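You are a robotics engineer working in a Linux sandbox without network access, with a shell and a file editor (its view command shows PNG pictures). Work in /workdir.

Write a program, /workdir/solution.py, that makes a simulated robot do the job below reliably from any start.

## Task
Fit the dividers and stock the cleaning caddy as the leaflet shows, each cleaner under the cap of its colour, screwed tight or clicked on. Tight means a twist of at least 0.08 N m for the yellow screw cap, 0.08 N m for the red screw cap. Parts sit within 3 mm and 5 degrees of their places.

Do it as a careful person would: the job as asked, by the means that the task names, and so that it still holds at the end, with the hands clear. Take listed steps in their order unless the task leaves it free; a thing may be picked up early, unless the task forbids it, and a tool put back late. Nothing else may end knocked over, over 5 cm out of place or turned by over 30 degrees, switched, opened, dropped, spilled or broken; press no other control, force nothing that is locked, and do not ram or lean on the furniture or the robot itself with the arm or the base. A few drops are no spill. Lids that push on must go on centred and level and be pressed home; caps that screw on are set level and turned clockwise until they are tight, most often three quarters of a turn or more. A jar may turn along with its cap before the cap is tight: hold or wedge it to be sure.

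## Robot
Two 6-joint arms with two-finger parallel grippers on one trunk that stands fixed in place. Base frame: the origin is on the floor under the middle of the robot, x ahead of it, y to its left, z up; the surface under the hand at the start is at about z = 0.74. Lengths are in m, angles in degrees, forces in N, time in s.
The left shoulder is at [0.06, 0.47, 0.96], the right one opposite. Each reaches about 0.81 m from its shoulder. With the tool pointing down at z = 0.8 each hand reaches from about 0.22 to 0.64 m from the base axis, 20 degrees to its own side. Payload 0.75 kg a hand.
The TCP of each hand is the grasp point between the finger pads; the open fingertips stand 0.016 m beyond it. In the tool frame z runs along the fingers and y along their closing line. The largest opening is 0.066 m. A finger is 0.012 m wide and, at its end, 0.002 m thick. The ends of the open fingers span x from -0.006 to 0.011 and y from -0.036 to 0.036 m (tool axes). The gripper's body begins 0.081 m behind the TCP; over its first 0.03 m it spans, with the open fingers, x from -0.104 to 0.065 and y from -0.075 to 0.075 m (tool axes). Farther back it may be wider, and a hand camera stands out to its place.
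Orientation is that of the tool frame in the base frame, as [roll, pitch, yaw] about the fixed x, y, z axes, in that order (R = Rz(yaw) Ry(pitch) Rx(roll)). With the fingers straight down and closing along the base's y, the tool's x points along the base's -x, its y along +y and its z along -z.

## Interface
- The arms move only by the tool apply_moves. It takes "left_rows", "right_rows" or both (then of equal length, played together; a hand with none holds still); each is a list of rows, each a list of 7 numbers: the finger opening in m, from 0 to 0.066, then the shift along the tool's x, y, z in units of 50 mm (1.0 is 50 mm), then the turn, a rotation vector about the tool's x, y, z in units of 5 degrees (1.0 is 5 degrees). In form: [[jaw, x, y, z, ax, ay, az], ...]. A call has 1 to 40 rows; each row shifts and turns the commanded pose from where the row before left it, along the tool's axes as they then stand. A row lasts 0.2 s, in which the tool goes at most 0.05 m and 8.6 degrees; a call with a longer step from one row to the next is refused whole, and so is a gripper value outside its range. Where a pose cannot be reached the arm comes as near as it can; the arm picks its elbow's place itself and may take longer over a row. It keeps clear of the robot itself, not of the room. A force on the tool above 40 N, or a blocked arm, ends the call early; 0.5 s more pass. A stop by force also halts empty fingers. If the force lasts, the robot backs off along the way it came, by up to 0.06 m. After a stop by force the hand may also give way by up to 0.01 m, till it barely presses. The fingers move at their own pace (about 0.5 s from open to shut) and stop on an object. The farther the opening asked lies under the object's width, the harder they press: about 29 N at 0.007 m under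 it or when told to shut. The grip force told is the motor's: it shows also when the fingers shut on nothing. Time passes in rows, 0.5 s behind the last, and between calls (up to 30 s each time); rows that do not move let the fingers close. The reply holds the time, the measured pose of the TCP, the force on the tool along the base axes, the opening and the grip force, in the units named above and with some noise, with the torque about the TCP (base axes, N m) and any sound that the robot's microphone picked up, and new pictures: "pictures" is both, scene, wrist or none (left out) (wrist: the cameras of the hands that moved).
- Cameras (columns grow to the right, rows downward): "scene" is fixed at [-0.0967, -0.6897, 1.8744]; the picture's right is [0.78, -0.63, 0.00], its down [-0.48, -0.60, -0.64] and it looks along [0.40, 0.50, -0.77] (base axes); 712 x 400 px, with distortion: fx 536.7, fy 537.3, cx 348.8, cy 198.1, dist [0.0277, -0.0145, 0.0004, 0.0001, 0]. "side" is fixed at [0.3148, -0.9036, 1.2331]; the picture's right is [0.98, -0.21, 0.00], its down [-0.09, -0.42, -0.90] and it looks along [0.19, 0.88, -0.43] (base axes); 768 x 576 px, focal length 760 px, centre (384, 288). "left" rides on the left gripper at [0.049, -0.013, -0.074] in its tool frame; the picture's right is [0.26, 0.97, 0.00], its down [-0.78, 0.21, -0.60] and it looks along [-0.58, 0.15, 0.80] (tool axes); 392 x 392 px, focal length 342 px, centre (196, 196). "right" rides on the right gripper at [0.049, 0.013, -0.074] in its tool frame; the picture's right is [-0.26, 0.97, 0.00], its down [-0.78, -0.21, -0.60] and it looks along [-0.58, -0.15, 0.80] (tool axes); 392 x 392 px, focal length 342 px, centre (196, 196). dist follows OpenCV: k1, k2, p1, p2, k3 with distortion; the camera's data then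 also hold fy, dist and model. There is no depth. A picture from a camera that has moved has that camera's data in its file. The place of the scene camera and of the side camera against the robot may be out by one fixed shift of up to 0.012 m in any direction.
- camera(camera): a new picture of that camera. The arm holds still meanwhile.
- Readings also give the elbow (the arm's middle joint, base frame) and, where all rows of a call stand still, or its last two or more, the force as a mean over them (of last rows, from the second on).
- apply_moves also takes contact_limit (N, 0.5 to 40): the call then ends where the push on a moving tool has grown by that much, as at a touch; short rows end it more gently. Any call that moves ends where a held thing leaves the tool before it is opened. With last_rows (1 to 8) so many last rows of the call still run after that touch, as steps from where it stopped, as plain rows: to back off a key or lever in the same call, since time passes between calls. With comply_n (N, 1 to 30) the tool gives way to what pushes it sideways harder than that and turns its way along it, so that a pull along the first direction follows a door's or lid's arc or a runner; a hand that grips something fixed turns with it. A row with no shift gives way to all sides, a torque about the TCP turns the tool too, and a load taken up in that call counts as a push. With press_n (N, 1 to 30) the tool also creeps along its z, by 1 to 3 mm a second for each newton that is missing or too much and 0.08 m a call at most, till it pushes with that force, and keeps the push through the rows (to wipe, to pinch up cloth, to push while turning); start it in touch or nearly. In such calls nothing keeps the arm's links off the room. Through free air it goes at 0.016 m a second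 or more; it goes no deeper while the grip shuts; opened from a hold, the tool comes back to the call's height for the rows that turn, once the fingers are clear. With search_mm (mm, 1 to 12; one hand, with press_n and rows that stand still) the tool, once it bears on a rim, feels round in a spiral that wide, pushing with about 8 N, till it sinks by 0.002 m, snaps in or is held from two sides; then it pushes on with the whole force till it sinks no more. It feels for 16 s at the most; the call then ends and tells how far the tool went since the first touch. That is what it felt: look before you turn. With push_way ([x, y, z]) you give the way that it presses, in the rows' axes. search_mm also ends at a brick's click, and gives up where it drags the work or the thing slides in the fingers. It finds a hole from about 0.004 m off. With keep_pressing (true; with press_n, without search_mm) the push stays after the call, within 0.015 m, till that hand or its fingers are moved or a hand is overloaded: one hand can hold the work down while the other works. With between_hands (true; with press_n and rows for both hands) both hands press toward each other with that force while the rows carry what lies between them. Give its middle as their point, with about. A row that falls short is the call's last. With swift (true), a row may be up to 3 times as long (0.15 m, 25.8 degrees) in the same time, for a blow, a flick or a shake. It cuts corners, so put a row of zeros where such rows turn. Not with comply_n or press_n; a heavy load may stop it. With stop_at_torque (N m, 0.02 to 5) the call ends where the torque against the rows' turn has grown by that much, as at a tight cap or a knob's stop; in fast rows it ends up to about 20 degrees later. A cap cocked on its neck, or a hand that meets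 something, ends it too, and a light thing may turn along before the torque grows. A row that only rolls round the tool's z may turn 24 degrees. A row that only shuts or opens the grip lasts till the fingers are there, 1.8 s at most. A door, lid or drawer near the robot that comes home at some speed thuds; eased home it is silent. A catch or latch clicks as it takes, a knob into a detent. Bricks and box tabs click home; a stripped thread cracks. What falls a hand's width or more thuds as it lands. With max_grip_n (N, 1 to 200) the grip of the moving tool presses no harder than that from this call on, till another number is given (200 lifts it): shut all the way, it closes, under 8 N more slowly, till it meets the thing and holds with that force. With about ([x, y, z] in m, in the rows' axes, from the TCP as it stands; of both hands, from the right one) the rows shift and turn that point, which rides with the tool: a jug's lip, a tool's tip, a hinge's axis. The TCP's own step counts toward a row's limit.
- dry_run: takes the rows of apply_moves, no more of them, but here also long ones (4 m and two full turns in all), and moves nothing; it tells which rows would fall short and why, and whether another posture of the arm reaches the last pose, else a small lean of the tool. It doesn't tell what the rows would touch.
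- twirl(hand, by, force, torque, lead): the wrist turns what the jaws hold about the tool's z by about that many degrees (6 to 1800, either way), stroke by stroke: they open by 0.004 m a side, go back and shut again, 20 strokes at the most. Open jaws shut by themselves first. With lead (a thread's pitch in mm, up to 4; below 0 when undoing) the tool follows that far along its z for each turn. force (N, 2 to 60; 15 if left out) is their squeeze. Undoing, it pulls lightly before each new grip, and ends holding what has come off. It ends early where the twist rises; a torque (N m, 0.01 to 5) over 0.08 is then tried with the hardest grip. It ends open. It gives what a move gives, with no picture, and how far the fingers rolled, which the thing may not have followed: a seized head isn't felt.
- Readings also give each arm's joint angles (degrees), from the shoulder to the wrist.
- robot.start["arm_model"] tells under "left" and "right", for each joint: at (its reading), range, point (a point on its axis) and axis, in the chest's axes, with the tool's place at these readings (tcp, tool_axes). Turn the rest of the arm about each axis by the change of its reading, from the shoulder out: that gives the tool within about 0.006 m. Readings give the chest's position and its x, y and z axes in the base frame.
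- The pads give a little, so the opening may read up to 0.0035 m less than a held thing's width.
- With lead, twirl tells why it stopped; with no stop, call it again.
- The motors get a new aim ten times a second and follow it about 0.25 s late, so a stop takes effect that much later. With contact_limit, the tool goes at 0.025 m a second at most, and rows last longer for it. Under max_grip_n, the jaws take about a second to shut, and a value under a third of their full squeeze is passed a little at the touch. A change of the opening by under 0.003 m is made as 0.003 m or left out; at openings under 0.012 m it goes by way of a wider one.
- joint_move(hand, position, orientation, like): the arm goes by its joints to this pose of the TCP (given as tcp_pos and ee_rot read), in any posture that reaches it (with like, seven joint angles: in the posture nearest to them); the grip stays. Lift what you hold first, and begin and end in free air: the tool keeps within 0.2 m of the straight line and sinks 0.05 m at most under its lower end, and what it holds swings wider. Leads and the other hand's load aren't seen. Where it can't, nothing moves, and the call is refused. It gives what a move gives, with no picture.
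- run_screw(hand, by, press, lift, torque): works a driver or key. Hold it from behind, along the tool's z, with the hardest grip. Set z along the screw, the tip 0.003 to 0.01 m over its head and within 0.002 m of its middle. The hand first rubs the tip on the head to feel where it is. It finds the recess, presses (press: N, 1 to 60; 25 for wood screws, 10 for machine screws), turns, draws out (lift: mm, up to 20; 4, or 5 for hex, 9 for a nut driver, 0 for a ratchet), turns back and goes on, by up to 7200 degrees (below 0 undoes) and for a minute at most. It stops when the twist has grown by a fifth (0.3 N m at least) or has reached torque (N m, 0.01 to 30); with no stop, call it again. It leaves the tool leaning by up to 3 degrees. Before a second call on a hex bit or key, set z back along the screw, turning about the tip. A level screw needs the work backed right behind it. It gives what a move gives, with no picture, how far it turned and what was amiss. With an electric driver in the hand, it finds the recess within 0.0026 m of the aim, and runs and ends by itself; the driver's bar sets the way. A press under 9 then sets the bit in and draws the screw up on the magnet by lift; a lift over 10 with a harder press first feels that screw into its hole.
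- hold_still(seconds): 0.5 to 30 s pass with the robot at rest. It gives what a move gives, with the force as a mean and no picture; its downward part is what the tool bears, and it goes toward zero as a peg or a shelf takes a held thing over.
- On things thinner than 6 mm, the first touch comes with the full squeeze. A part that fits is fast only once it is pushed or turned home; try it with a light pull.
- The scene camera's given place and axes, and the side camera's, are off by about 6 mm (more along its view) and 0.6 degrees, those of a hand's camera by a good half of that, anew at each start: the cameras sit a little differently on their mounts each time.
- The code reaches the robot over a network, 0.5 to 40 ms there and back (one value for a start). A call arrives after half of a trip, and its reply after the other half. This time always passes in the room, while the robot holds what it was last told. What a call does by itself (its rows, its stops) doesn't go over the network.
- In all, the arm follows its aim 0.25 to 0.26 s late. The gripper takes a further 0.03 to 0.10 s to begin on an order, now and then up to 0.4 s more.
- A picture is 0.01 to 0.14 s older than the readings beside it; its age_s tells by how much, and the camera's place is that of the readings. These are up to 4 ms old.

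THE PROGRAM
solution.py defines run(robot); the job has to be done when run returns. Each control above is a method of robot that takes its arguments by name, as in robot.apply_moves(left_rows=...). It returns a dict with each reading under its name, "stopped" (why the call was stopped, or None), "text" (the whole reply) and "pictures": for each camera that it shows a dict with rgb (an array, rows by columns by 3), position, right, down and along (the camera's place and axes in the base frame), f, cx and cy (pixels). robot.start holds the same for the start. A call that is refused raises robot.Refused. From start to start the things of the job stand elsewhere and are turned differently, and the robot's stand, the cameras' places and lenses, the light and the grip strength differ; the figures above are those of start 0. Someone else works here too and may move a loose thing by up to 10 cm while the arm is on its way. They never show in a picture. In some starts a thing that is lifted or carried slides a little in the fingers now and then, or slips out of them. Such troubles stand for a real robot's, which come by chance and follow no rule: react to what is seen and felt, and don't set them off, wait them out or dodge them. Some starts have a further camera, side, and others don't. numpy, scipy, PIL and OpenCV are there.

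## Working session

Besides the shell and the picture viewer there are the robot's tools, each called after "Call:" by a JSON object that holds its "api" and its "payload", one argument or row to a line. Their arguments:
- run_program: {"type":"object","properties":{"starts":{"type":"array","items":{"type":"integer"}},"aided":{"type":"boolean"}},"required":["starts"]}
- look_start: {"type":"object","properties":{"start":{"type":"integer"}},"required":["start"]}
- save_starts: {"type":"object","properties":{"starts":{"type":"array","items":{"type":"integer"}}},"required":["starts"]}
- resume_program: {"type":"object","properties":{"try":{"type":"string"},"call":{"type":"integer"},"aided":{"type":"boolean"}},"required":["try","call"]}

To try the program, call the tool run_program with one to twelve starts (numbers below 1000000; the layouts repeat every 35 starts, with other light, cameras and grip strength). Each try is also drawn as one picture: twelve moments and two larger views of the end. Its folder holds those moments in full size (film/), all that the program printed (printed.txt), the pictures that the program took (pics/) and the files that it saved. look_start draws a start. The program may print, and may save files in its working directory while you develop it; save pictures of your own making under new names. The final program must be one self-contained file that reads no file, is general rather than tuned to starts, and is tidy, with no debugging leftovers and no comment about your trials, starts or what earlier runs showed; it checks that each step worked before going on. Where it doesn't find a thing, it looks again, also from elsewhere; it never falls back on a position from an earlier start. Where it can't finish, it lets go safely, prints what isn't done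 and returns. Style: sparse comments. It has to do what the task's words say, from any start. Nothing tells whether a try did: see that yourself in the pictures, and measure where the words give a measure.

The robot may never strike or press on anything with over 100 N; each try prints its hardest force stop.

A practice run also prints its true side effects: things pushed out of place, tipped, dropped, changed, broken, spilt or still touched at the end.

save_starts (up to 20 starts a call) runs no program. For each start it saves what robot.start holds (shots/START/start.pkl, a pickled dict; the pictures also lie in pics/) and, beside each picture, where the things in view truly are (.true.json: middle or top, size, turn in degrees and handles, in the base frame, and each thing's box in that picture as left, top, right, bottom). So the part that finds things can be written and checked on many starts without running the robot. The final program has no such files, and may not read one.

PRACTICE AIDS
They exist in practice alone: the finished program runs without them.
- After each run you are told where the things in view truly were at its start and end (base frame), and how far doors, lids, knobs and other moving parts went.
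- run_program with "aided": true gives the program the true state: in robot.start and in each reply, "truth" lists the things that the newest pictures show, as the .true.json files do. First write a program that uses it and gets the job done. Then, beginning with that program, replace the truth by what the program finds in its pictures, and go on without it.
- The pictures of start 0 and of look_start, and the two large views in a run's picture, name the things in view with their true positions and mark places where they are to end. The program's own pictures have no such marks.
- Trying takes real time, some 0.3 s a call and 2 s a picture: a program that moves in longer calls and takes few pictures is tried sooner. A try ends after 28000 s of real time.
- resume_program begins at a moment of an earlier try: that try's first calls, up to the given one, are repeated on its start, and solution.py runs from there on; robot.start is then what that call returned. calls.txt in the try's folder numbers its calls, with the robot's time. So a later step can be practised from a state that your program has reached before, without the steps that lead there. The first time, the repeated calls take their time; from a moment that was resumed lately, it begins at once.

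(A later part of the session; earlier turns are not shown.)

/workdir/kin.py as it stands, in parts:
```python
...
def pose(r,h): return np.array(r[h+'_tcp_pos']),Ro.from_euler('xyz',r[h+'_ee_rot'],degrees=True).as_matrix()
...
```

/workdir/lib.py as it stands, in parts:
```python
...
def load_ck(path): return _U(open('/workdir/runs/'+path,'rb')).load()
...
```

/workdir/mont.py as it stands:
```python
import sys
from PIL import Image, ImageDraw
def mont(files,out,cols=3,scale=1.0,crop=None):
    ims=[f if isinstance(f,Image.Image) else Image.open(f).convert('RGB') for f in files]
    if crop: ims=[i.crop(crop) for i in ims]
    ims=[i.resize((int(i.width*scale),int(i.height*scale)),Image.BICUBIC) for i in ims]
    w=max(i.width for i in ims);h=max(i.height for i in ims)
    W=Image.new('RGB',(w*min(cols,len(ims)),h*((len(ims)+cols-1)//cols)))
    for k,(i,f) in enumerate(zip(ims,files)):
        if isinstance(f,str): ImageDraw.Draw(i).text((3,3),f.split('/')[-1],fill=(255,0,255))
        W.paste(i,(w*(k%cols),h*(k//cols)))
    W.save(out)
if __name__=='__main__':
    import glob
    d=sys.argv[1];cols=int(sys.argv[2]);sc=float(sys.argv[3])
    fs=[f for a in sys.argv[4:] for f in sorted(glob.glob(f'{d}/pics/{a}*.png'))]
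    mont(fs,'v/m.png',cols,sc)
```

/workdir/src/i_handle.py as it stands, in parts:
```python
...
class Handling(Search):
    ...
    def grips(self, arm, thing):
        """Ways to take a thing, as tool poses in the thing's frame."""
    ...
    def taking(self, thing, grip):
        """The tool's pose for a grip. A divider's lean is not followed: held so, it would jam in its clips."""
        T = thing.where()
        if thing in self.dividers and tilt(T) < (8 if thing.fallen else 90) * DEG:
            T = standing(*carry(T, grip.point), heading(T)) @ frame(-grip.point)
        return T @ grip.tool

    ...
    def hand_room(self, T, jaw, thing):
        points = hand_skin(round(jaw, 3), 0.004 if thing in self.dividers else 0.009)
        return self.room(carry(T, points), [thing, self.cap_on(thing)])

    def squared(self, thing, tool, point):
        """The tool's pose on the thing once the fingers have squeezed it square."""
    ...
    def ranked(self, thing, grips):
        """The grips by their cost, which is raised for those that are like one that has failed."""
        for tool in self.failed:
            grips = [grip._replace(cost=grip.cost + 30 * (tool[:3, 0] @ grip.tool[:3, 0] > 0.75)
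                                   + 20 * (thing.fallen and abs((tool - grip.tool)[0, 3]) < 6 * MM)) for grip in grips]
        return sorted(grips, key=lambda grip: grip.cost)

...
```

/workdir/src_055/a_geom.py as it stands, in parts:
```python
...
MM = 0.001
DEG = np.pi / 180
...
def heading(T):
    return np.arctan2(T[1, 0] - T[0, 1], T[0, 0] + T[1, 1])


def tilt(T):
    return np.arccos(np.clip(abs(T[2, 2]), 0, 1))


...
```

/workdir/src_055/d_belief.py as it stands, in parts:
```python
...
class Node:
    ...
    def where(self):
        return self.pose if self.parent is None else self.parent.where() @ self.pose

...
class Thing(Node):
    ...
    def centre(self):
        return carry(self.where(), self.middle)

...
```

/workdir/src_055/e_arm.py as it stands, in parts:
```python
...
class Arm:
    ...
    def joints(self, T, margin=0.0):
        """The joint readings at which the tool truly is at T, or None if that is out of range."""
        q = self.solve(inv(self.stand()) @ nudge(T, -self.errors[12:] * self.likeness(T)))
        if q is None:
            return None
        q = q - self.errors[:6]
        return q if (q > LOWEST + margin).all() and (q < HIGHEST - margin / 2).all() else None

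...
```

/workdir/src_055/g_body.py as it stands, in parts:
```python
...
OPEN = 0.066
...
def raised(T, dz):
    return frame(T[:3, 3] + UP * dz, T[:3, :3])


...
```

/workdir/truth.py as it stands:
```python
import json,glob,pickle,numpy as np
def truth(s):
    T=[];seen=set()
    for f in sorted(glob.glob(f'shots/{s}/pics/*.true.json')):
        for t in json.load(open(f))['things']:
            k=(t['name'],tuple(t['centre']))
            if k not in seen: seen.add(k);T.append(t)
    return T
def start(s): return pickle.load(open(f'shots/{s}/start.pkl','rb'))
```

```bash
cd /workdir && ls runs/056_start6020/ck*; cat > t66.py <<'E'
exec(open('lib.py').read())
import glob
for f in sorted(glob.glob('runs/056_start6020/ck_*'))[1:]:
    _,job=load_ck(f[5:]);r=job.cleaners[5];print(f[-7:-4],r.pose[:3,3]/MM,tilt(r.pose)/DEG,heading(r.pose)/DEG,job.right.errors[:6]/DEG)
arm=job.right
for t in job.things: print(t.name,t.centre()/MM,round(tilt(t.where())/DEG),t.doubted,t.parent and t.parent.name)
places=job.places(r);n=0
for g in job.ranked(r,job.grips(arm,r))[:40]:
    tool=job.taking(r,g);held=job.squared(r,g.tool,g.point)
    print('%.0f'%g.cost,arm.joints(tool,3*DEG) is not None,'%.1f'%(job.hand_room(tool,g.opening,r)/MM),[(arm.joints(p@held,4*DEG) is not None,arm.joints(raised(p@held,.075),2*DEG) is not None,round(job.hand_room(p@held,min(OPEN,g.width+.01),r)/MM,1)) for _,p in places])
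E
python3 t66.py 2>&1 | sed 's/np.float64//g' | cut -c1-170 | head -60
```

```text
runs/056_start6020/ck_000.pkl
runs/056_start6020/ck_012.pkl
runs/056_start6020/ck_049.pkl
runs/056_start6020/ck_100.pkl
runs/056_start6020/ck_129.pkl
runs/056_start6020/ck_159.pkl
runs/056_start6020/ck_199.pkl
runs/056_start6020/ck_247.pkl
runs/056_start6020/ck_275.pkl
runs/056_start6020/ck_305.pkl
runs/056_start6020/ck_334.pkl
012 [496.24 -374.50 744.24] 0.13331460687329164 0.20706721821722157 [  0.90   0.21   0.03  -2.47  -1.05  -3.94]
049 [496.19 -374.66 744.44] 0.12876876531837977 0.15434664469593692 [  0.78   0.08  -0.04  -2.35  -0.78  -4.04]
100 [495.86 -374.56 744.48] 0.14115121415273107 0.06055128936693259 [  0.78   0.26  -0.13  -2.37  -0.76  -3.92]
129 [496.21 -374.59 744.51] 0.1416678107286137 0.125613934655226 [  0.82   0.33  -0.08  -2.39  -0.86  -3.97]
159 [496.21 -374.68 744.53] 0.13636925446412612 0.122518933857568 [  0.78   0.37  -0.13  -2.37  -0.81  -4.00]
199 [495.88 -375.34 744.62] 0.20258669091487938 -0.04930023066394879 [  0.81   0.31  -0.06  -2.40  -0.87  -3.98]
247 [495.71 -375.01 744.59] 0.10780970103983117 0.16111634065874028 [  0.81   0.27  -0.12  -2.42  -0.85  -3.96]
275 [496.12 -374.88 744.71] 0.10192678960196154 -0.10243278398171879 [  0.79   0.30  -0.14  -2.38  -0.85  -3.98]
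305 [495.98 -374.87 744.71] 0.09919815836133831 -0.11378454410231059 [  0.79   0.30  -0.13  -2.39  -0.87  -3.96]
334 [495.81 -374.83 744.79] 0.10145904091000395 -0.13123300337164745 [  0.76   0.31  -0.13  -2.40  -0.89  -3.97]
caddy [301.34  38.31 771.22] 0 False None
long divider [301.21  38.11 772.26] 0 False caddy
short divider 1 [301.23   4.03 771.21] 0 False caddy
short divider 2 [300.67  73.42 772.69] 0 False caddy
yellow bottle [334.38 107.16 800.93] 1 False caddy
blue can [337.30  40.52 807.80] 0 False caddy
orange can [334.93 -30.73 807.16] 0 False caddy
green shaker [266.39 106.45 792.63] 0 False caddy
purple shaker [266.14  36.14 791.99] 0 False caddy
red bottle [495.74 -374.77 800.19] 0 False None
yellow cap [446.47 170.69 753.97] 0 False None
blue cap [523.27  93.82 760.26] 0 False None
orange cap [439.54 340.72 756.75] 0 False None
green cap [523.49 172.22 751.77] 1 False None
purple cap [447.56  92.51 751.85] 0 False None
red cap [522.37 250.80 753.71] 0 False None
2 True 40.0 [(True, True, (-1.5)), (True, True, (-3.8)), (True, True, (-3.8))]
7 True 40.0 [(True, True, (-1.5)), (True, True, (-4.2)), (True, True, (-4.2))]
7 True 40.0 [(True, True, (0.7)), (True, True, (-2.9)), (True, True, (-2.9))]
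12 True 40.0 [(True, True, (-1.6)), (True, True, (-4.2)), (True, True, (-4.1))]
12 True 40.0 [(True, True, (0.7)), (True, True, (-3.0)), (True, True, (-3.1))]
16 True 40.0 [(True, True, (-3.8)), (True, True, (-1.5)), (True, True, (-1.5))]
17 True 40.0 [(True, True, (-1.5)), (True, True, (-4.4)), (True, True, (-4.4))]
17 True 40.0 [(True, True, (0.7)), (True, True, (-3.1)), (True, True, (-3.0))]
20 True 40.0 [(True, True, (-1.5)), (True, True, (-3.8)), (True, True, (-3.8))]
20 True 40.0 [(True, True, (-1.5)), (True, True, (-3.8)), (True, True, (-3.8))]
20 True 40.0 [(True, True, (-1.5)), (True, True, (-3.8)), (True, True, (-3.8))]
20 True 40.0 [(True, True, (-3.8)), (True, True, (-1.5)), (True, True, (-1.5))]
21 True 40.0 [(True, True, (-4.2)), (True, True, (-1.6)), (True, True, (-1.5))]
21 True 40.0 [(True, True, (-2.9)), (True, True, (0.7)), (True, True, (0.7))]
22 True 40.0 [(True, True, (-1.4)), (True, True, (-4.5)), (True, True, (-4.3))]
22 True 40.0 [(True, True, (0.6)), (True, True, (-2.9)), (True, True, (-2.9))]
25 True 40.0 [(True, True, (-1.5)), (True, True, (-4.2)), (True, True, (-4.2))]
25 True 40.0 [(True, True, (-1.5)), (True, True, (-4.2)), (True, True, (-4.2))]
25 True 40.0 [(True, True, (-1.5)), (True, True, (-4.2)), (True, True, (-4.2))]
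25 True 40.0 [(True, True, (0.7)), (True, True, (-2.9)), (True, True, (-2.9))]
25 True 40.0 [(True, True, (0.7)), (True, True, (-2.9)), (True, True, (-2.9))]
25 True 40.0 [(True, True, (0.7)), (True, True, (-2.9)), (True, True, (-2.9))]
25 True 40.0 [(True, True, (-4.2)), (True, True, (-1.5)), (True, True, (-1.6))]
25 True 40.0 [(True, True, (-2.9)), (True, True, (0.7)), (True, True, (0.7))]
26 True 40.0 [(True, True, (-4.2)), (True, True, (-1.4)), (True, True, (-1.6))]
26 True 40.0 [(True, True, (-3.0)), (True, True, (0.8)), (True, True, (0.7))]
27 True 40.0 [(True, True, (-1.3)), (True, True, (-3.7)), (True, True, (-3.5))]
27 True 40.0 [(True, True, (0.7)), (True, True, (-3.0)), (True, True, (-3.1))]
30 True 40.0 [(True, True, (-1.6)), (True, True, (-4.2)), (True, True, (-4.1))]
30 True 40.0 [(True, True, (-1.6)), (True, True, (-4.2)), (True, True, (-4.1))]
30 True 40.0 [(True, True, (-1.6)), (True, True, (-4.2)), (True, True, (-4.1))]
30 True 40.0 [(True, True, (0.7)), (True, True, (-3.0)), (True, True, (-3.1))]
30 True 40.0 [(True, True, (0.7)), (True, True, (-3.0)), (True, True, (-3.1))]
30 True 40.0 [(True, True, (0.7)), (True, True, (-3.0)), (True, True, (-3.1))]
```

```bash
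cd /workdir; grep -n "seek(\|study(\|label" src/*.py | grep -v "labels" | cut -c1-170; cat lib.py; cat shadow.py | head -50
```

```text
src/b_things.py:70:# the leaflet's plan, seen from the label: colour, kind, column and row, in the order of its steps
src/c_pic.py:112:        # from above, a label's edge passes for the foot
src/c_pic.py:113:        if thing.label[0] and abs(T[:3, 2] @ T[:3, 3]) > 0.92 * norm(T[:3, 3]):
src/c_pic.py:114:            self.keep(self.X[:, 2] > thing.label[0] - thing.label[1])
src/c_pic.py:237:    plain = (outline.inner != "metal") & (np.abs(outline.X[:, 2] - thing.label[0]) >= thing.label[1])
src/d_belief.py:44:    label = (0, 0)
src/d_belief.py:96:            self.label = 0.4 * self.height, 0.27 * self.height
src/f_scene.py:179:        """Lay a cleaner, either way round, along each patch of its paint, or along two that its label may part."""
src/f_scene.py:308:    def label_side(self, arm, pic):
src/f_scene.py:309:        """+1 if the picture shows the label where the caddy's pose has it, -1 if opposite, 0 if it cannot tell."""
src/h_search.py:11:        self.label_known = False
src/h_search.py:17:    def study(self, arm, pic, wanted):
src/h_search.py:66:            self.belief.P, self.label_known = prior.copy(), False
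src/h_search.py:75:                    self.study(arm, shots[arm][k], [self.caddy] if self.caddy.pose is None else [])
src/h_search.py:76:                    self.read_label(arm, shots[arm][k])
src/h_search.py:78:    def read_label(self, arm, pic):
src/h_search.py:79:        side = self.label_side(arm, pic) if self.caddy.pose is not None and not self.label_known else 0
src/h_search.py:81:            self.label_known = True
src/h_search.py:84:    def seek(self, arm, thing):
src/h_search.py:98:            if self.study(each, self.shoot(each), [thing]).get(thing, 0) > GOOD_FIT:
src/h_search.py:102:    def find_label(self):
src/h_search.py:105:            if self.label_known:
src/h_search.py:116:            self.study(eye, pic, [self.caddy])
src/h_search.py:117:            self.read_label(eye, pic)
src/h_search.py:118:        if not self.label_known:
src/h_search.py:119:            raise Trouble("the caddy's label cannot be seen")
src/i_handle.py:244:                self.seek(arm, thing)
src/jk_right.py:18:        if self.study(arm, pic, [cleaner]).get(cleaner, 0) < GOOD_FIT or not cleaner.lies():
src/jk_right.py:73:            self.seek(arm, cleaner)
src/l_job.py:18:        """Bring the caddy to where both hands reach it upright, its label to the front."""
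src/l_job.py:219:                self.seek(self.hand_for(lost), lost)
src/l_job.py:242:                self.seek(self.hand_for(thing), thing)
src/l_job.py:243:        self.find_label()
import glob,pickle,time,sys
import os
for _f in sorted(glob.glob('/workdir/'+os.environ.get('SRC','src')+'/*.py')): exec(compile(open(_f).read(),_f,'exec'))
import truth as TR
from PIL import Image
from mont import mont
np.set_printoptions(suppress=True,linewidth=200,formatter={'float':lambda x:'%6.2f'%x})
U=np.repeat([MM,DEG],3)
def tname(n):
    w=n.split()
    if n=='cleaning caddy': return 'caddy'
    if w[-1] in('cap','lid'): return w[0]+' cap'
    return n
def true_pose(things,thing):
    c=[t for t in things if thing.name.startswith(tname(t['name']))]
    if not c: return None
    t=min(c,key=lambda t:np.linalg.norm(np.array(t['centre'])-thing.centre()))
    return t
def errs(sc,things):
    for th in sc.known():
        t=true_pose(things,th)
        if t is None: continue
        per={'caddy':np.pi,'divider':np.pi,'bottle':np.pi/2}.get(th.kind)
        print('   %-16s'%th.name,(th.centre()-t['centre'])/MM,'%5.1f'%(wrap(heading(th.where())-t['yaw']*DEG,per)/DEG if per else 0),'sd',np.sqrt(np.diag(sc.belief.P)[th.slots])/U)
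def overlay(sc,arm,pic,scale=1.5,things=None):
    im=cv2.resize(pic.rgb,None,fx=scale,fy=scale,interpolation=cv2.INTER_CUBIC);C=arm.camera.where()
    arm.fingers.solids=finger_shapes(round(arm.width,4),True)
    for th in (things or sc.known())+[arm.fingers]:
        if th.pose is None: continue
        o=Outline(pic,th,inv(C)@th.where(),sc.pieces(C,th))
        if len(o.uv)==0: continue
        off,w=o.search(pic,3);good=((abs(off)<1.1)&(w>.08)).any(1)
        for uv,g in zip(o.uv,good): cv2.circle(im,tuple(int(x) for x in ((uv+.5)*scale-.5)*8),8,(255,0,255) if g else (0,255,255),-1,8,3)
    return Image.fromarray(im)
class Replay:
    Refused=KeyError
    def __init__(s,L): s.L=L;s.start=L[0][2];s.n=0
    def __getattr__(s,name):
        def f(**kw):
            s.n+=1;assert s.L[s.n][0]==name,(s.n,name,s.L[s.n][0]);return s.L[s.n][2]
        return f
def load_log(d): return sum((pickle.load(open(f,'rb')) for f in sorted(glob.glob(d+'/log*.pkl'))),[])
def truth_of(L):
    T={}
    for _,_,r in L:
        for t in r.get('truth',()): T[(t['name'],round(t['centre'][0],2) if t['name']=='short divider' else 0)]=t
    return list(T.values())
class _U(pickle.Unpickler):
    def persistent_load(s,n): return globals().get(n)
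def load_ck(path): return _U(open('/workdir/runs/'+path,'rb')).load()
def load_at(run,n): return _U(open(f'/workdir/v/at_{run}_{n}.pkl','rb')).load()
# python3 shadow.py RUN [upto] [pics a-b] : feed a recorded run's pictures to the present src, and score the estimates against the truth
from lib import *
import io,contextlib,os
from PIL import ImageDraw
d=glob.glob('runs/'+sys.argv[1]+'*')[0];L=load_log(d);ops=pickle.load(open(d+'/ops.pkl','rb'))
upto=int(sys.argv[2]) if len(sys.argv)>2 else 1e9
if os.environ.get('PATCH'): exec(open(os.environ['PATCH']).read())
job=Job(Replay(L));N={x.name:x for x in job.things+list(job.arms)+[job.rack]};N[None]=None
out=open(f'v/shadow_{sys.argv[1]}{os.environ.get("TAG","")}.txt','w');T={};E=[];F=[];t0=time.time();os.makedirs('v/ov',exist_ok=True)
def true_of(th,things):
    c=[t for t in things if th.name.startswith(tname(t['name']))]
    return np.array(min(c,key=lambda t:norm(np.array(t['centre'])-th.centre()))['centre']) if c else None
for name,n,flags,a in ops:
    prev,cur=globals().get('cur'),name
    if name=='look': name='observe'
    if n>upto: break
    if flags:
        for arm in job.arms: arm.held=N[flags[0][arm.name]]
        for t in job.things: t.fast=t.name in flags[1];t.seat=flags[2][t.name]
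    with contextlib.redirect_stdout(out):
        if name=='survey': job.survey()
        elif name=='call':
            for arm in job.arms: arm.sense(L[n][2])
        elif name in('observe','study','read_label'):
            arm=N[a[0]];pic=Picture(L[n][2]['pictures'][arm.name],arm.gains)
            if name=='read_label': job.read_label(arm,pic);continue
            def shoot(arm): arm.took(pic);return pic
            job.shoot=shoot;first=[N[x] for x in a[1]]
            sh=job.look(arm,first) if name=='observe' else job.study(arm,shoot(arm),first)
            if os.environ.get('OV') and n in map(int,os.environ['OV'].split()):
                im=overlay(job,arm,pic,1.25);ImageDraw.Draw(im).text((3,3),str(n),fill=(255,0,0));im.save(f'v/ov/{n}.png')
            now=L[n][2].get('truth',());c=true_of(job.caddy,now)
            line=[]
            for th in job.known():
                host=job.host(th)
                if th is job.caddy or (th.parent is None) or (th.fast and th in job.dividers): continue
                a_,b_=true_of(th,now),true_of(host,now)
                if a_ is None or b_ is None or norm((a_-b_)[:2])>0.13: continue
                e=(th.centre()-host.centre()-a_+b_)/MM;focus=th in first
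                E.append((n,th.name,th.parent in job.arms,focus,e,arm.name))
                if th.parent in job.arms and job.cap_on(th) and true_of(job.cap_on(th),now) is not None and arm.name=='right':
                    c_=true_of(job.cap_on(th),now);foot=a_-(c_-a_)*th.height/2/(c_-a_)[2];F.append(((th.where()[:3,3]-host.centre()-foot+b_)/MM)[:2]);print('FOOT',n,th.name,F[-1],'cap',((job.cap_on(th).centre()-host.centre()-c_+b_)/MM),'est lean',th.where()[:2,2]/DEG,'true',(c_-a_)[:2]/(c_-a_)[2]/DEG,[t['tilt'] for t in now if t['name']==th.name],'tool',-job.left.where()[:2,2]/DEG)
                if norm(e[:2])>2.2 or abs(e[2])>3: line.append(f'{th.name}{"*"*focus} {e.round(1).tolist()}')
            print(n,arm.name[0],' '.join(f"{t.name[:2]}{t.name.split()[-1][:3]}:{v:.2f}" for t,v in sh.items()),'ERR '+'; '.join(line) if line else '')
        elif name=='loosen' and prev=='squared' and not os.environ.get('SRC'):
            th=N[a[0]];th.slide(1, spread(1.5, 1.5, 0.6 if th in job.cleaners else 2, 1.5))
            for o in job.loose(job.things) if not job.cap_on(th) else ():
                if o is not job.caddy and (o in job.cleaners)==(th in job.cleaners): o.loosen(spread(6,0,0,2) if th.kind=='divider' else spread(1,0,0,.3))
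        elif name=='loosen': N[a[0]].loosen(ADAPT(name,N[a[0]],a[1]) if 'ADAPT' in globals() else a[1])
        elif name=='slide': N[a[0]].slide(a[1])
```

```bash
cd /workdir && ls && wc -l src/*.py && cat src/h_search.py && cat src/l_job.py
```

```text
__pycache__
at.py
bias.py
build.py
cal.py
calposes.pkl
cams.py
dev.py
devrun.py
dims.json
dry.py
e1.py
e2.py
e3.py
e4.py
e5.py
e6.py
e7.py
ed.py
ends
final_033.py
final_035.py
final_036.py
final_045.py
final_052.py
final_055.py
g.sh
judge.py
kin.py
lib.py
lint.py
models0.py
mont.py
ov.py
p1.py
pics
pv.py
quiet.txt
rec.py
runs
s.sh
shadow.py
shots
solution.py
src
src_020
src_026
src_027
src_028
src_029
src_030
src_031
src_032
src_033
src_034
src_035
src_036
src_045
src_052
src_055
start0
t1.py
t10.py
t11.py
t12.py
t13.py
t14.py
t15.py
t16.py
t17.py
t18.py
t19.py
t2.py
t20.py
t21.py
t22.py
t23.py
t24.py
t25.py
t26.py
t27.py
t28.py
t29.py
t3.py
t30.py
t31.py
t32.py
t33.py
t34.py
t35.py
t36.py
t37.py
t38.py
t39.py
t4.py
t40.py
t41.py
t42.py
t43.py
t44.py
t5.py
t50.py
t51.py
t52.py
t53.py
t54.py
t55.py
t56.py
t57.py
t58.py
t59.py
t6.py
t60.py
t61.py
t62.py
t63.py
t64.py
t65.py
t66.py
t7.py
t8.py
t9.py
top.py
truth.py
v
views.py
x1.py
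x10.py
x11.py
x12.py
x2.py
x3.py
x4.py
x5.py
x6.py
x7.py
x8.py
x9.py
   129 src/a_geom.py
    82 src/b_things.py
   239 src/c_pic.py
   113 src/d_belief.py
   151 src/e_arm.py
   323 src/f_scene.py
   276 src/g_body.py
   119 src/h_search.py
   244 src/i_handle.py
   142 src/j_place.py
   243 src/jj_retrieve.py
    74 src/jk_right.py
   166 src/k_caps.py
   296 src/l_job.py
  2597 total
# views over the table: the point in their middle, and the hand's turn and lean in degrees
SURVEY = {"left": ((0.54, 0.13, 0), (0.47, 0.27, -10), (0.45, 0.08, 15), (0.65, 0.15, -45, 10)),
          "right": ((0.55, -0.38, 0), (0.56, -0.35, 35), (0.52, -0.13, 0), (0.52, -0.1, -35))}


class Search(Body):
    """Finding the things."""

    def __init__(self, robot):
        super().__init__(robot)
        self.label_known = False

    def overview(self, arm, x, y, turn=0, lean=-8):
        target = np.array([x, y, TABLE + 0.03])
        return self.vantage(arm, target, self.bearing(arm, target) + turn * DEG, lean * DEG, 0.38)

    def study(self, arm, pic, wanted):
        if any(divider.pose is None or divider in wanted for divider in self.racked()):
            self.find_rack(arm, pic)
        shares = self.observe(arm, pic, self.known(), self.things)
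        missing = [thing for thing in self.loose(self.caps + self.cleaners) if thing.pose is None or thing.doubted]
        for thing in dict.fromkeys(missing + wanted):
            enough = CLEAR_FIT if thing in self.loose(self.cleaners) else GOOD_FIT
            if shares.get(thing, 0) < enough and self.find(arm, pic, thing):
                shares[thing] = 1.0
        return shares

    def find_rack(self, arm, pic):
        """In their tray's clips the dividers hide each other's borders, so they are first found as one."""
        clips = {divider: y for divider, y in zip(self.dividers, CLIPS) if divider in self.racked()}
        before, self.rack.solids = {divider: divider.pose for divider in clips}, rack_shape(clips)
        for divider in clips:
            divider.pose = None
        found = self.find(arm, pic, self.rack)
        for divider, y in clips.items():
            divider.pose = before[divider]
            if found:
                divider.put(standing(0, y * MM, 0), spread(1.5, 0.5, 0.7, 0.5), self.rack)
                divider.hand_to(None)

    def calibrate(self, arm, shots):
        """The fingers show where the camera sits on the hand; the picture that agrees best with the rest is used."""
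        fits = []
        for pic in shots:
            arm.took(pic)
            fits.append(self.fit_fingers(arm, pic))
        fits = [fit for fit in fits if fit[2] and fit[2].share > 0.6]
        if fits:
            self.belief.fuse(*min(fits, key=lambda a: sum(norm((a[2].step - b[2].step)[:3]) for b in fits)))

    def survey(self):
        """Look over the table. The pictures are gone through twice, as the first pass finds the wrists' errors."""
        shots = {arm: [] for arm in self.arms}
        for arm in self.arms:
            arm.jaw = OPEN
        for k in range(4):
            self.follow({arm: self.way_to(arm, self.overview(arm, *SURVEY[arm.name][k])) for arm in self.arms})
            for arm in self.arms:
                shots[arm].append(self.snap(arm))
        for arm in self.arms:
            arm.gains = white_balance(shots[arm])
            shots[arm] = [Picture(data, arm.gains) for data in shots[arm]]
            self.calibrate(arm, shots[arm])
        prior = self.belief.P.copy()
        for _ in range(2):
            self.belief.P, self.label_known = prior.copy(), False
            for thing in [*self.things, self.rack]:
                thing.pose = None
            for arm in self.arms:
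                arm.errors[[0, *range(6, 18)]] = 0
            for k in range(4):
                for arm in self.arms:
                    arm.took(shots[arm][k])
                for arm in self.arms:
                    self.study(arm, shots[arm][k], [self.caddy] if self.caddy.pose is None else [])
                    self.read_label(arm, shots[arm][k])

    def read_label(self, arm, pic):
        side = self.label_side(arm, pic) if self.caddy.pose is not None and not self.label_known else 0
        if side:
            self.label_known = True
            self.caddy.pose = self.caddy.pose @ standing(0, 0, 0, (side < 0) * np.pi)

    def seek(self, arm, thing):
        """Look for a thing around its last known place, then all over the table."""
        arm = self.other(arm) if arm.held else arm
        spots = [] if thing.pose is None else [(*thing.centre()[:2], turn) for turn in (0, 40, -40)]
        tries = [(arm, spot) for spot in spots + list(SURVEY[arm.name])]
        tries += [(each, (x, -y * each.side, turn)) for each in (arm, self.other(arm))
                  for x, y, turn in product((0.55, 0.33), (0.1, 0.28, 0.45), (-25, 25))]
        for each, spot in tries:
            if each.held:
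                continue
            try:
                self.travel(each, self.overview(each, *spot))
            except Trouble:
                continue
            if self.study(each, self.shoot(each), [thing]).get(thing, 0) > GOOD_FIT:
                return
        raise Trouble(f"the {thing.name} cannot be found")

    def find_label(self):
        arm = self.right
        for k in range(6):
            if self.label_known:
                return
            T = self.caddy.where()
            facing = heading(T) + np.pi / 2
            facing = wrap(facing - self.bearing(arm, T[:3, 3]), np.pi) + self.bearing(arm, T[:3, 3]) + (k % 2) * np.pi
            eye = arm if k < 4 else self.left
            try:
                self.travel(eye, self.vantage(eye, self.caddy.centre(), wrap(facing), 0, 0.28 + 0.04 * (k // 2)))
            except Trouble:
                continue
            pic = self.shoot(eye)
            self.study(eye, pic, [self.caddy])
            self.read_label(eye, pic)
        if not self.label_known:
            raise Trouble("the caddy's label cannot be seen")
BENCH = standing(0.3, 0.03, TABLE, -np.pi / 2)
ATTEMPTS = 9


class Job(Capping):
    """The leaflet's steps, each checked and tried again if need be."""

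    tray_place = None

    def hand_for(self, thing):
        return self.left if thing in self.caps + self.dividers else self.right

    def at_bench(self, slack):
        off = gap(self.caddy.where(), BENCH)
        return self.caddy.parent is None and norm(off[:2]) < 0.012 * slack and abs(off[5]) < 6 * DEG * slack

    def fetch_caddy(self, caddy):
        """Bring the caddy to where both hands reach it upright, its label to the front."""
        arm, eye = self.right, self.left
        for _ in range(4):
            if self.at_bench(1):
                return
            if arm.held is None:
                turn = wrap(heading(BENCH) - heading(caddy.where()))
                places = [(200 * f, standing(*BENCH[:3, 3] + (0.05 * f, -0.1 * f, 0), heading(BENCH) - f * turn))
                          for f in (0, 0.3, 0.6, 1)]
                grip, caddy.seat = self.choose(arm, caddy, places, 0.03, 0.03)
                self.travel(eye, self.home(eye))
                self.pick(arm, caddy, grip, 0.03)
            place, routes = caddy.seat, []
            for x, y, lift in product((0.34, 0.38, 0.3), (-0.04, -0.09, 0.02), (0.03, 0.05)):
                vias = [standing(x, y, TABLE + lift, heading(T)) for T in (caddy.where(), place)]
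                path = self.route(arm, [self.holding(arm, T) for T in vias + [raised(place, lift)]], STEADY)
                if path:
                    routes.append((min(0.01, *(self.clearance(arm, arm.reached(q)) for q in path)), path))
            if not routes:
                raise Trouble("the caddy has no way to go")
            print('   caddy room',max(r[0] for r in routes))  # dbg
            self.follow({arm: max(routes, key=lambda route: route[0])[1]})
            if eye.held is None:
                self.post(arm, caddy, caddy.centre(), [self.holding(arm, place), arm.where()])
            self.look(eye, [caddy])
            self.move(arm, self.holding(arm, raised(place, 0.008)), pace=SLOW)
            self.look(eye, [caddy])
            self.move(arm, self.holding(arm, place), pace=0.005, free=False)
            self.let_go(arm, None)
            self.stand(caddy, TABLE, spread(3, 0.2, 0.1, 2))
            self.watch(caddy)
        raise Trouble("the caddy is not at the work place")

    def bring_in_reach(self, divider):
        """Draw the tray nearer if a slanted grip would jam a divider in its clips; slide it back for the last."""
        arm, last = self.left, self.dividers[2]
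        upright = [grip.tool for grip in self.grips(arm, divider) if abs(grip.tool[2, 1]) < 10 * DEG]
        for _ in range(3):
            T, beyond = divider.where(), 0
            away = T[:3, 1] * (1, 1, 0) * np.sign((T[:3, 3] - arm.shoulder) @ T[:3, 1])
            while beyond < 0.1 and all(arm.joints(frame(-beyond * away) @ T @ G, 3 * DEG) is None for G in upright):
                beyond += 0.003
            drawn = (self.tray_place - last.centre()) @ away
            if divider is not last and beyond > 0.01:
                self.slide_tray(-(0.7 * beyond + 0.008) * away)
            elif divider is last and drawn > 0.035:
                self.slide_tray((drawn - 0.02) * away)
            else:
                return

    def lead_in(self, divider):
        """Dip one end into its guide, clear of the wall, and slide it up to the wall so that the other end clears."""
        end, seat = np.sign(inv(divider.pose)[0, 3]) or 1, self.caddy.where() @ divider.seat
        poses = [frame((end * along, 0, height), about(1, end * dip / divider.half[0]))
                 for height, along, dip in MM * np.array([(72, -3.5, 6), (58, -3.5, 6), (58, 2, 6), (47, 2.5, 3)])]
        return [self.holding(divider.parent, seat @ pose) for pose in poses]

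    def fit_divider(self, divider):
        if divider.fallen and divider.parent is None:
            self.retrieve(divider)
        elif divider.origin is None:
            self.bring_in_reach(divider)
        if divider.parent in self.arms and divider.seat is None:
            self.hand_over(divider.parent)
        if not self.seated(divider):
            arm = divider.parent if divider.parent in self.arms else self.left
            self.take(arm, divider, 0.04, DIVIDER_RISE)
            self.bring(arm, DIVIDER_RISE)
            self.line_up(arm, 0.072, 1.8 * MM)
            for height, way in ((0.042, self.lead_in(divider)), (0.022, ()), (0.004, ())):
                self.move(arm, *way, self.over(arm, height), pace=0.004, free=False)
                self.caddy.loosen(spread(2 if way else 1, 0, 0, 0.7))
                divider.slide(0.25)
                self.watch(divider)
                print('   off',self.off(divider,divider.seat)/U)  # dbg
                off = self.off(divider, divider.seat)
                if off[2] > max(height, 0.022) + 0.01 or norm(off[3:5]) > 3.5 * DEG:
                    raise Trouble(f"the {divider.name} does not go down")
            self.let_go(arm, self.caddy)
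            divider.put(divider.seat, spread(1, 2.5, 1.2, 0.7), self.caddy)
            self.watch(divider)
            print('   END off',self.off(divider,divider.seat)/U)  # dbg
            if not self.seated(divider):
                raise Trouble(f"the {divider.name} is not down in its place")
        divider.put(self.seats(divider)[0][1], spread(0.4, 0.3, 0.4, 0.2), self.caddy)
        divider.fast = True

    def off_cell(self, cleaner):
        return self.off(cleaner, self.seats(cleaner)[0][1])

    def in_cell(self, cleaner):
        off = self.off_cell(cleaner)
        return cleaner.parent not in self.arms and norm(off[:2]) < 0.015 and off[2] < 0.01

    def centred(self, cleaner, within):
        off = self.off_cell(cleaner)
        print('   END off',cleaner.name,off/U)  # dbg
        return self.in_cell(cleaner) and norm(off[:2]) < within and abs(off[5]) < within / MM * 1.5 * DEG

    def stock(self, cleaner):
        arm = self.right
        self.stand_up(arm, cleaner)
        if not self.in_cell(cleaner):
            self.take(arm, cleaner, 0.03, 0.075)
            self.bring(arm, 0.075)
            cleaner.slide(0.4)
            self.watch(cleaner)
            self.bring(arm, 0.075)
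            self.line_up(arm, 0.073, 3 * MM)
            for height, pace in ((0.04, 0.005), (0.007, SLOW)):
                self.move(arm, self.over(arm, height), pace=pace, free=False)
                self.caddy.loosen(spread(1, 0, 0, 0.5))
                print('   in',self.off(cleaner,cleaner.seat)/U)  # dbg
                if self.off(cleaner, cleaner.seat)[2] > height + 0.01:
                    raise Trouble(f"the {cleaner.name} does not go down")
            self.set_down(arm)
        self.centred(cleaner, MM)  # dbg
        if not self.in_cell(cleaner):
            raise Trouble(f"the {cleaner.name} is not in its cell")
        cleaner.hand_to(self.caddy)

    def centre(self, cleaner):
        """Lift a closed cleaner a little by its cap, and stand it square in the middle of its cell."""
        tries, lead = 0, np.zeros(3)
        while not self.centred(cleaner, (1.6 + 0.12 * tries) * MM):
            if tries == 4:
                raise Trouble(f"the {cleaner.name} is not in the middle of its cell")
            if tries:  # aim off by a part of the last miss
                miss = self.off_cell(cleaner)[:3] @ self.caddy.where()[:3, :3] * (1, 1, 0)
                lead -= np.clip(0.4 * miss, -1.5 * MM, 1.5 * MM)
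            self.take(self.left, cleaner, 0.007, 0.007)
            cleaner.seat = frame(lead) @ cleaner.seat
            self.bring(self.left, 0.007)
            self.set_down(self.left)
            tries += 1

    def inspect(self, caddy):
        """Measure the stocked caddy from four sides, and put right what the fingers have nudged."""
        closed = [cleaner for cleaner, cap in zip(self.cleaners, self.caps) if cap.fast]
        for k in range(4):
            self.stand(caddy, TABLE, spread(3, 0.2, 0.02, 2))
            for cleaner in closed:
                self.stand(cleaner, CADDY_FLOOR, spread(2, 0.3, 0.02, 2))
                self.fasten(self.cap_on(cleaner))
            found = set()
            for arm, turn in product(self.arms, (35, -35)):
                target = carry(caddy.where(), (0.03 * arm.side, 0, 0.08))
                self.travel(arm, self.vantage(arm, target, self.bearing(arm, target) + turn * DEG, -10 * DEG, 0.27))
                found |= {thing for thing, share in self.look(arm, [caddy, *self.caps]).items() if share > GOOD_FIT}
            for thing in [caddy, *closed]:
                if not found & {thing, self.cap_on(thing)}:
                    raise Trouble(f"the {thing.name} is not seen where it should be")
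            astray = [cleaner for cleaner in closed if not self.centred(cleaner, (1.75 + 0.15 * k) * MM)]
            if not astray:
                return
            for cleaner in astray:
                self.centre(cleaner)
        raise Trouble("not every cleaner stays in the middle of its cell")

    def after_slip(self, arm):
        """An open cleaner may still hang by its neck; any other load is taken to stand below the fingers."""
        thing = arm.held
        if thing in self.cleaners and not self.cap_on(thing) and arm.width > 5 * MM:
            slid = thing.height - 0.007 - carry(inv(thing.pose), TIP)[2]
            thing.pose, arm.gripped = thing.pose @ frame(-slid * UP), arm.width
            thing.slide(1)
            if thing.where()[2, 3] > TABLE + TRAY + 0.012:
                return
        print(f"the {thing.name} slipped out")
        arm.held, thing.fallen = None, thing in self.dividers
        thing.hand_to(None)
        self.stand(thing, TABLE if thing is self.caddy else TABLE + TRAY, spread(10, 2, 0.2, 10))

    def come_clear(self):
        """Let go of what has slipped or was missed, and raise both hands."""
        for arm in self.arms:
            if arm.slipped():
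                self.after_slip(arm)
        for arm in self.arms:
            if arm.held is None:
                self.jaws(arm, arm.width + 0.011)
            self.back_off(arm, 0.03 if arm.where()[2, 3] > 0.88 else 0.06)
            if arm.held is None:
                self.jaws(arm, OPEN)

    def free_hand(self, arm):
        (self.hand_over if arm.held.fallen else self.put_back)(arm)

    def recover(self, thing, afresh):
        """Find the thing and its host again; afresh, a held thing gets a new grip, and a divider may have fallen."""
        self.come_clear()
        if afresh:
            if thing in self.dividers and thing.parent not in self.arms:
                thing.fallen = True
                thing.hand_to(None)
            for arm in [arm for arm in self.arms if arm.held]:
                self.free_hand(arm)
            for arm in self.arms:
                self.belief.fade(arm.slots[:12], 1, ARM_ERRORS / 3)
        for lost in dict.fromkeys([self.caddy, self.host(thing), thing]):
            if not any(map(lost.rides_on, self.arms)) and not (self.cap_on(lost) if lost.parent else lost.fallen):
                self.seek(self.hand_for(lost), lost)
        if thing is not self.caddy and not self.at_bench(4) and not any(map(self.in_cell, self.cleaners)):
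            if self.right.held not in (None, self.caddy):
                self.free_hand(self.right)
            self.fetch_caddy(self.caddy)

    def attempt(self, step, thing):
        self.sides, self.failed = [], []
        for k in range(ATTEMPTS):
            try:
                if k:
                    self.recover(thing, afresh=k % 3 == 0)
                step(thing)
                return True
            except (Trouble, np.linalg.LinAlgError) as trouble:
                print(f"trouble: {trouble}")
                tr(self,thing.name.split()[0])  # dbg
        return False

    def prepare(self, _):
        self.survey()
        for thing in self.things:
            if thing.pose is None:
                self.seek(self.hand_for(thing), thing)
        self.find_label()
        self.tray_place = self.dividers[2].centre()

    def steps(self):
        """What to do, with what, how it is called, and whether the later steps depend on it."""
        yield self.prepare, self.caddy, "find the things", True
        yield self.fetch_caddy, self.caddy, "bring the caddy to the work place", True
        for divider in self.dividers:
            yield self.fit_divider, divider, f"fit the {divider.name}", True
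        for cleaner in self.cleaners:
            yield self.stock, cleaner, f"stock the {cleaner.name}", True
        for cleaner, cap in zip(self.cleaners, self.caps):
            yield self.screw_on if cap.kind == "screw cap" else self.click_on, cap, f"close the {cleaner.name}", False
            if cap.fast:
                yield self.centre, cleaner, f"centre the {cleaner.name}", False
        yield self.inspect, self.caddy, "check the stocked caddy", False

    def empty_hands(self):
        self.come_clear()
        for arm in self.arms:
            with suppress(Trouble):
                if arm.held and not arm.held.fallen:
                    self.put_back(arm)
            if arm.held:
                down = [arm.jaw, *(arm.where()[:3, :3].T @ -UP * 0.1).tolist(), 0, 0, 0]
                self.call("apply_moves", **{arm.name + "_rows": [down] * 40}, contact_limit=15)
                arm.aim = arm.read
                self.release(arm, None)
                self.back_off(arm, 0.08)

    def work(self):
        """Go through the steps and take the hands away; returns what is left undone."""
        undone, stuck = [], False
        for step, thing, name, needed in self.steps():
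            if stuck:
                undone.append(name)
            elif not self.attempt(step, thing):
                undone.append(name)
                try:
                    self.empty_hands()
                    stuck = needed
                except Trouble:
                    stuck = True
        for arm in self.arms:
            try:
                self.travel(arm, self.home(arm))
            except Trouble:
                undone.append(f"take the {arm.name} hand away")
        return undone


def run(robot):
    undone = Job(robot).work()
    print("not done: " + "; ".join(undone) if undone else "the caddy is stocked")
```

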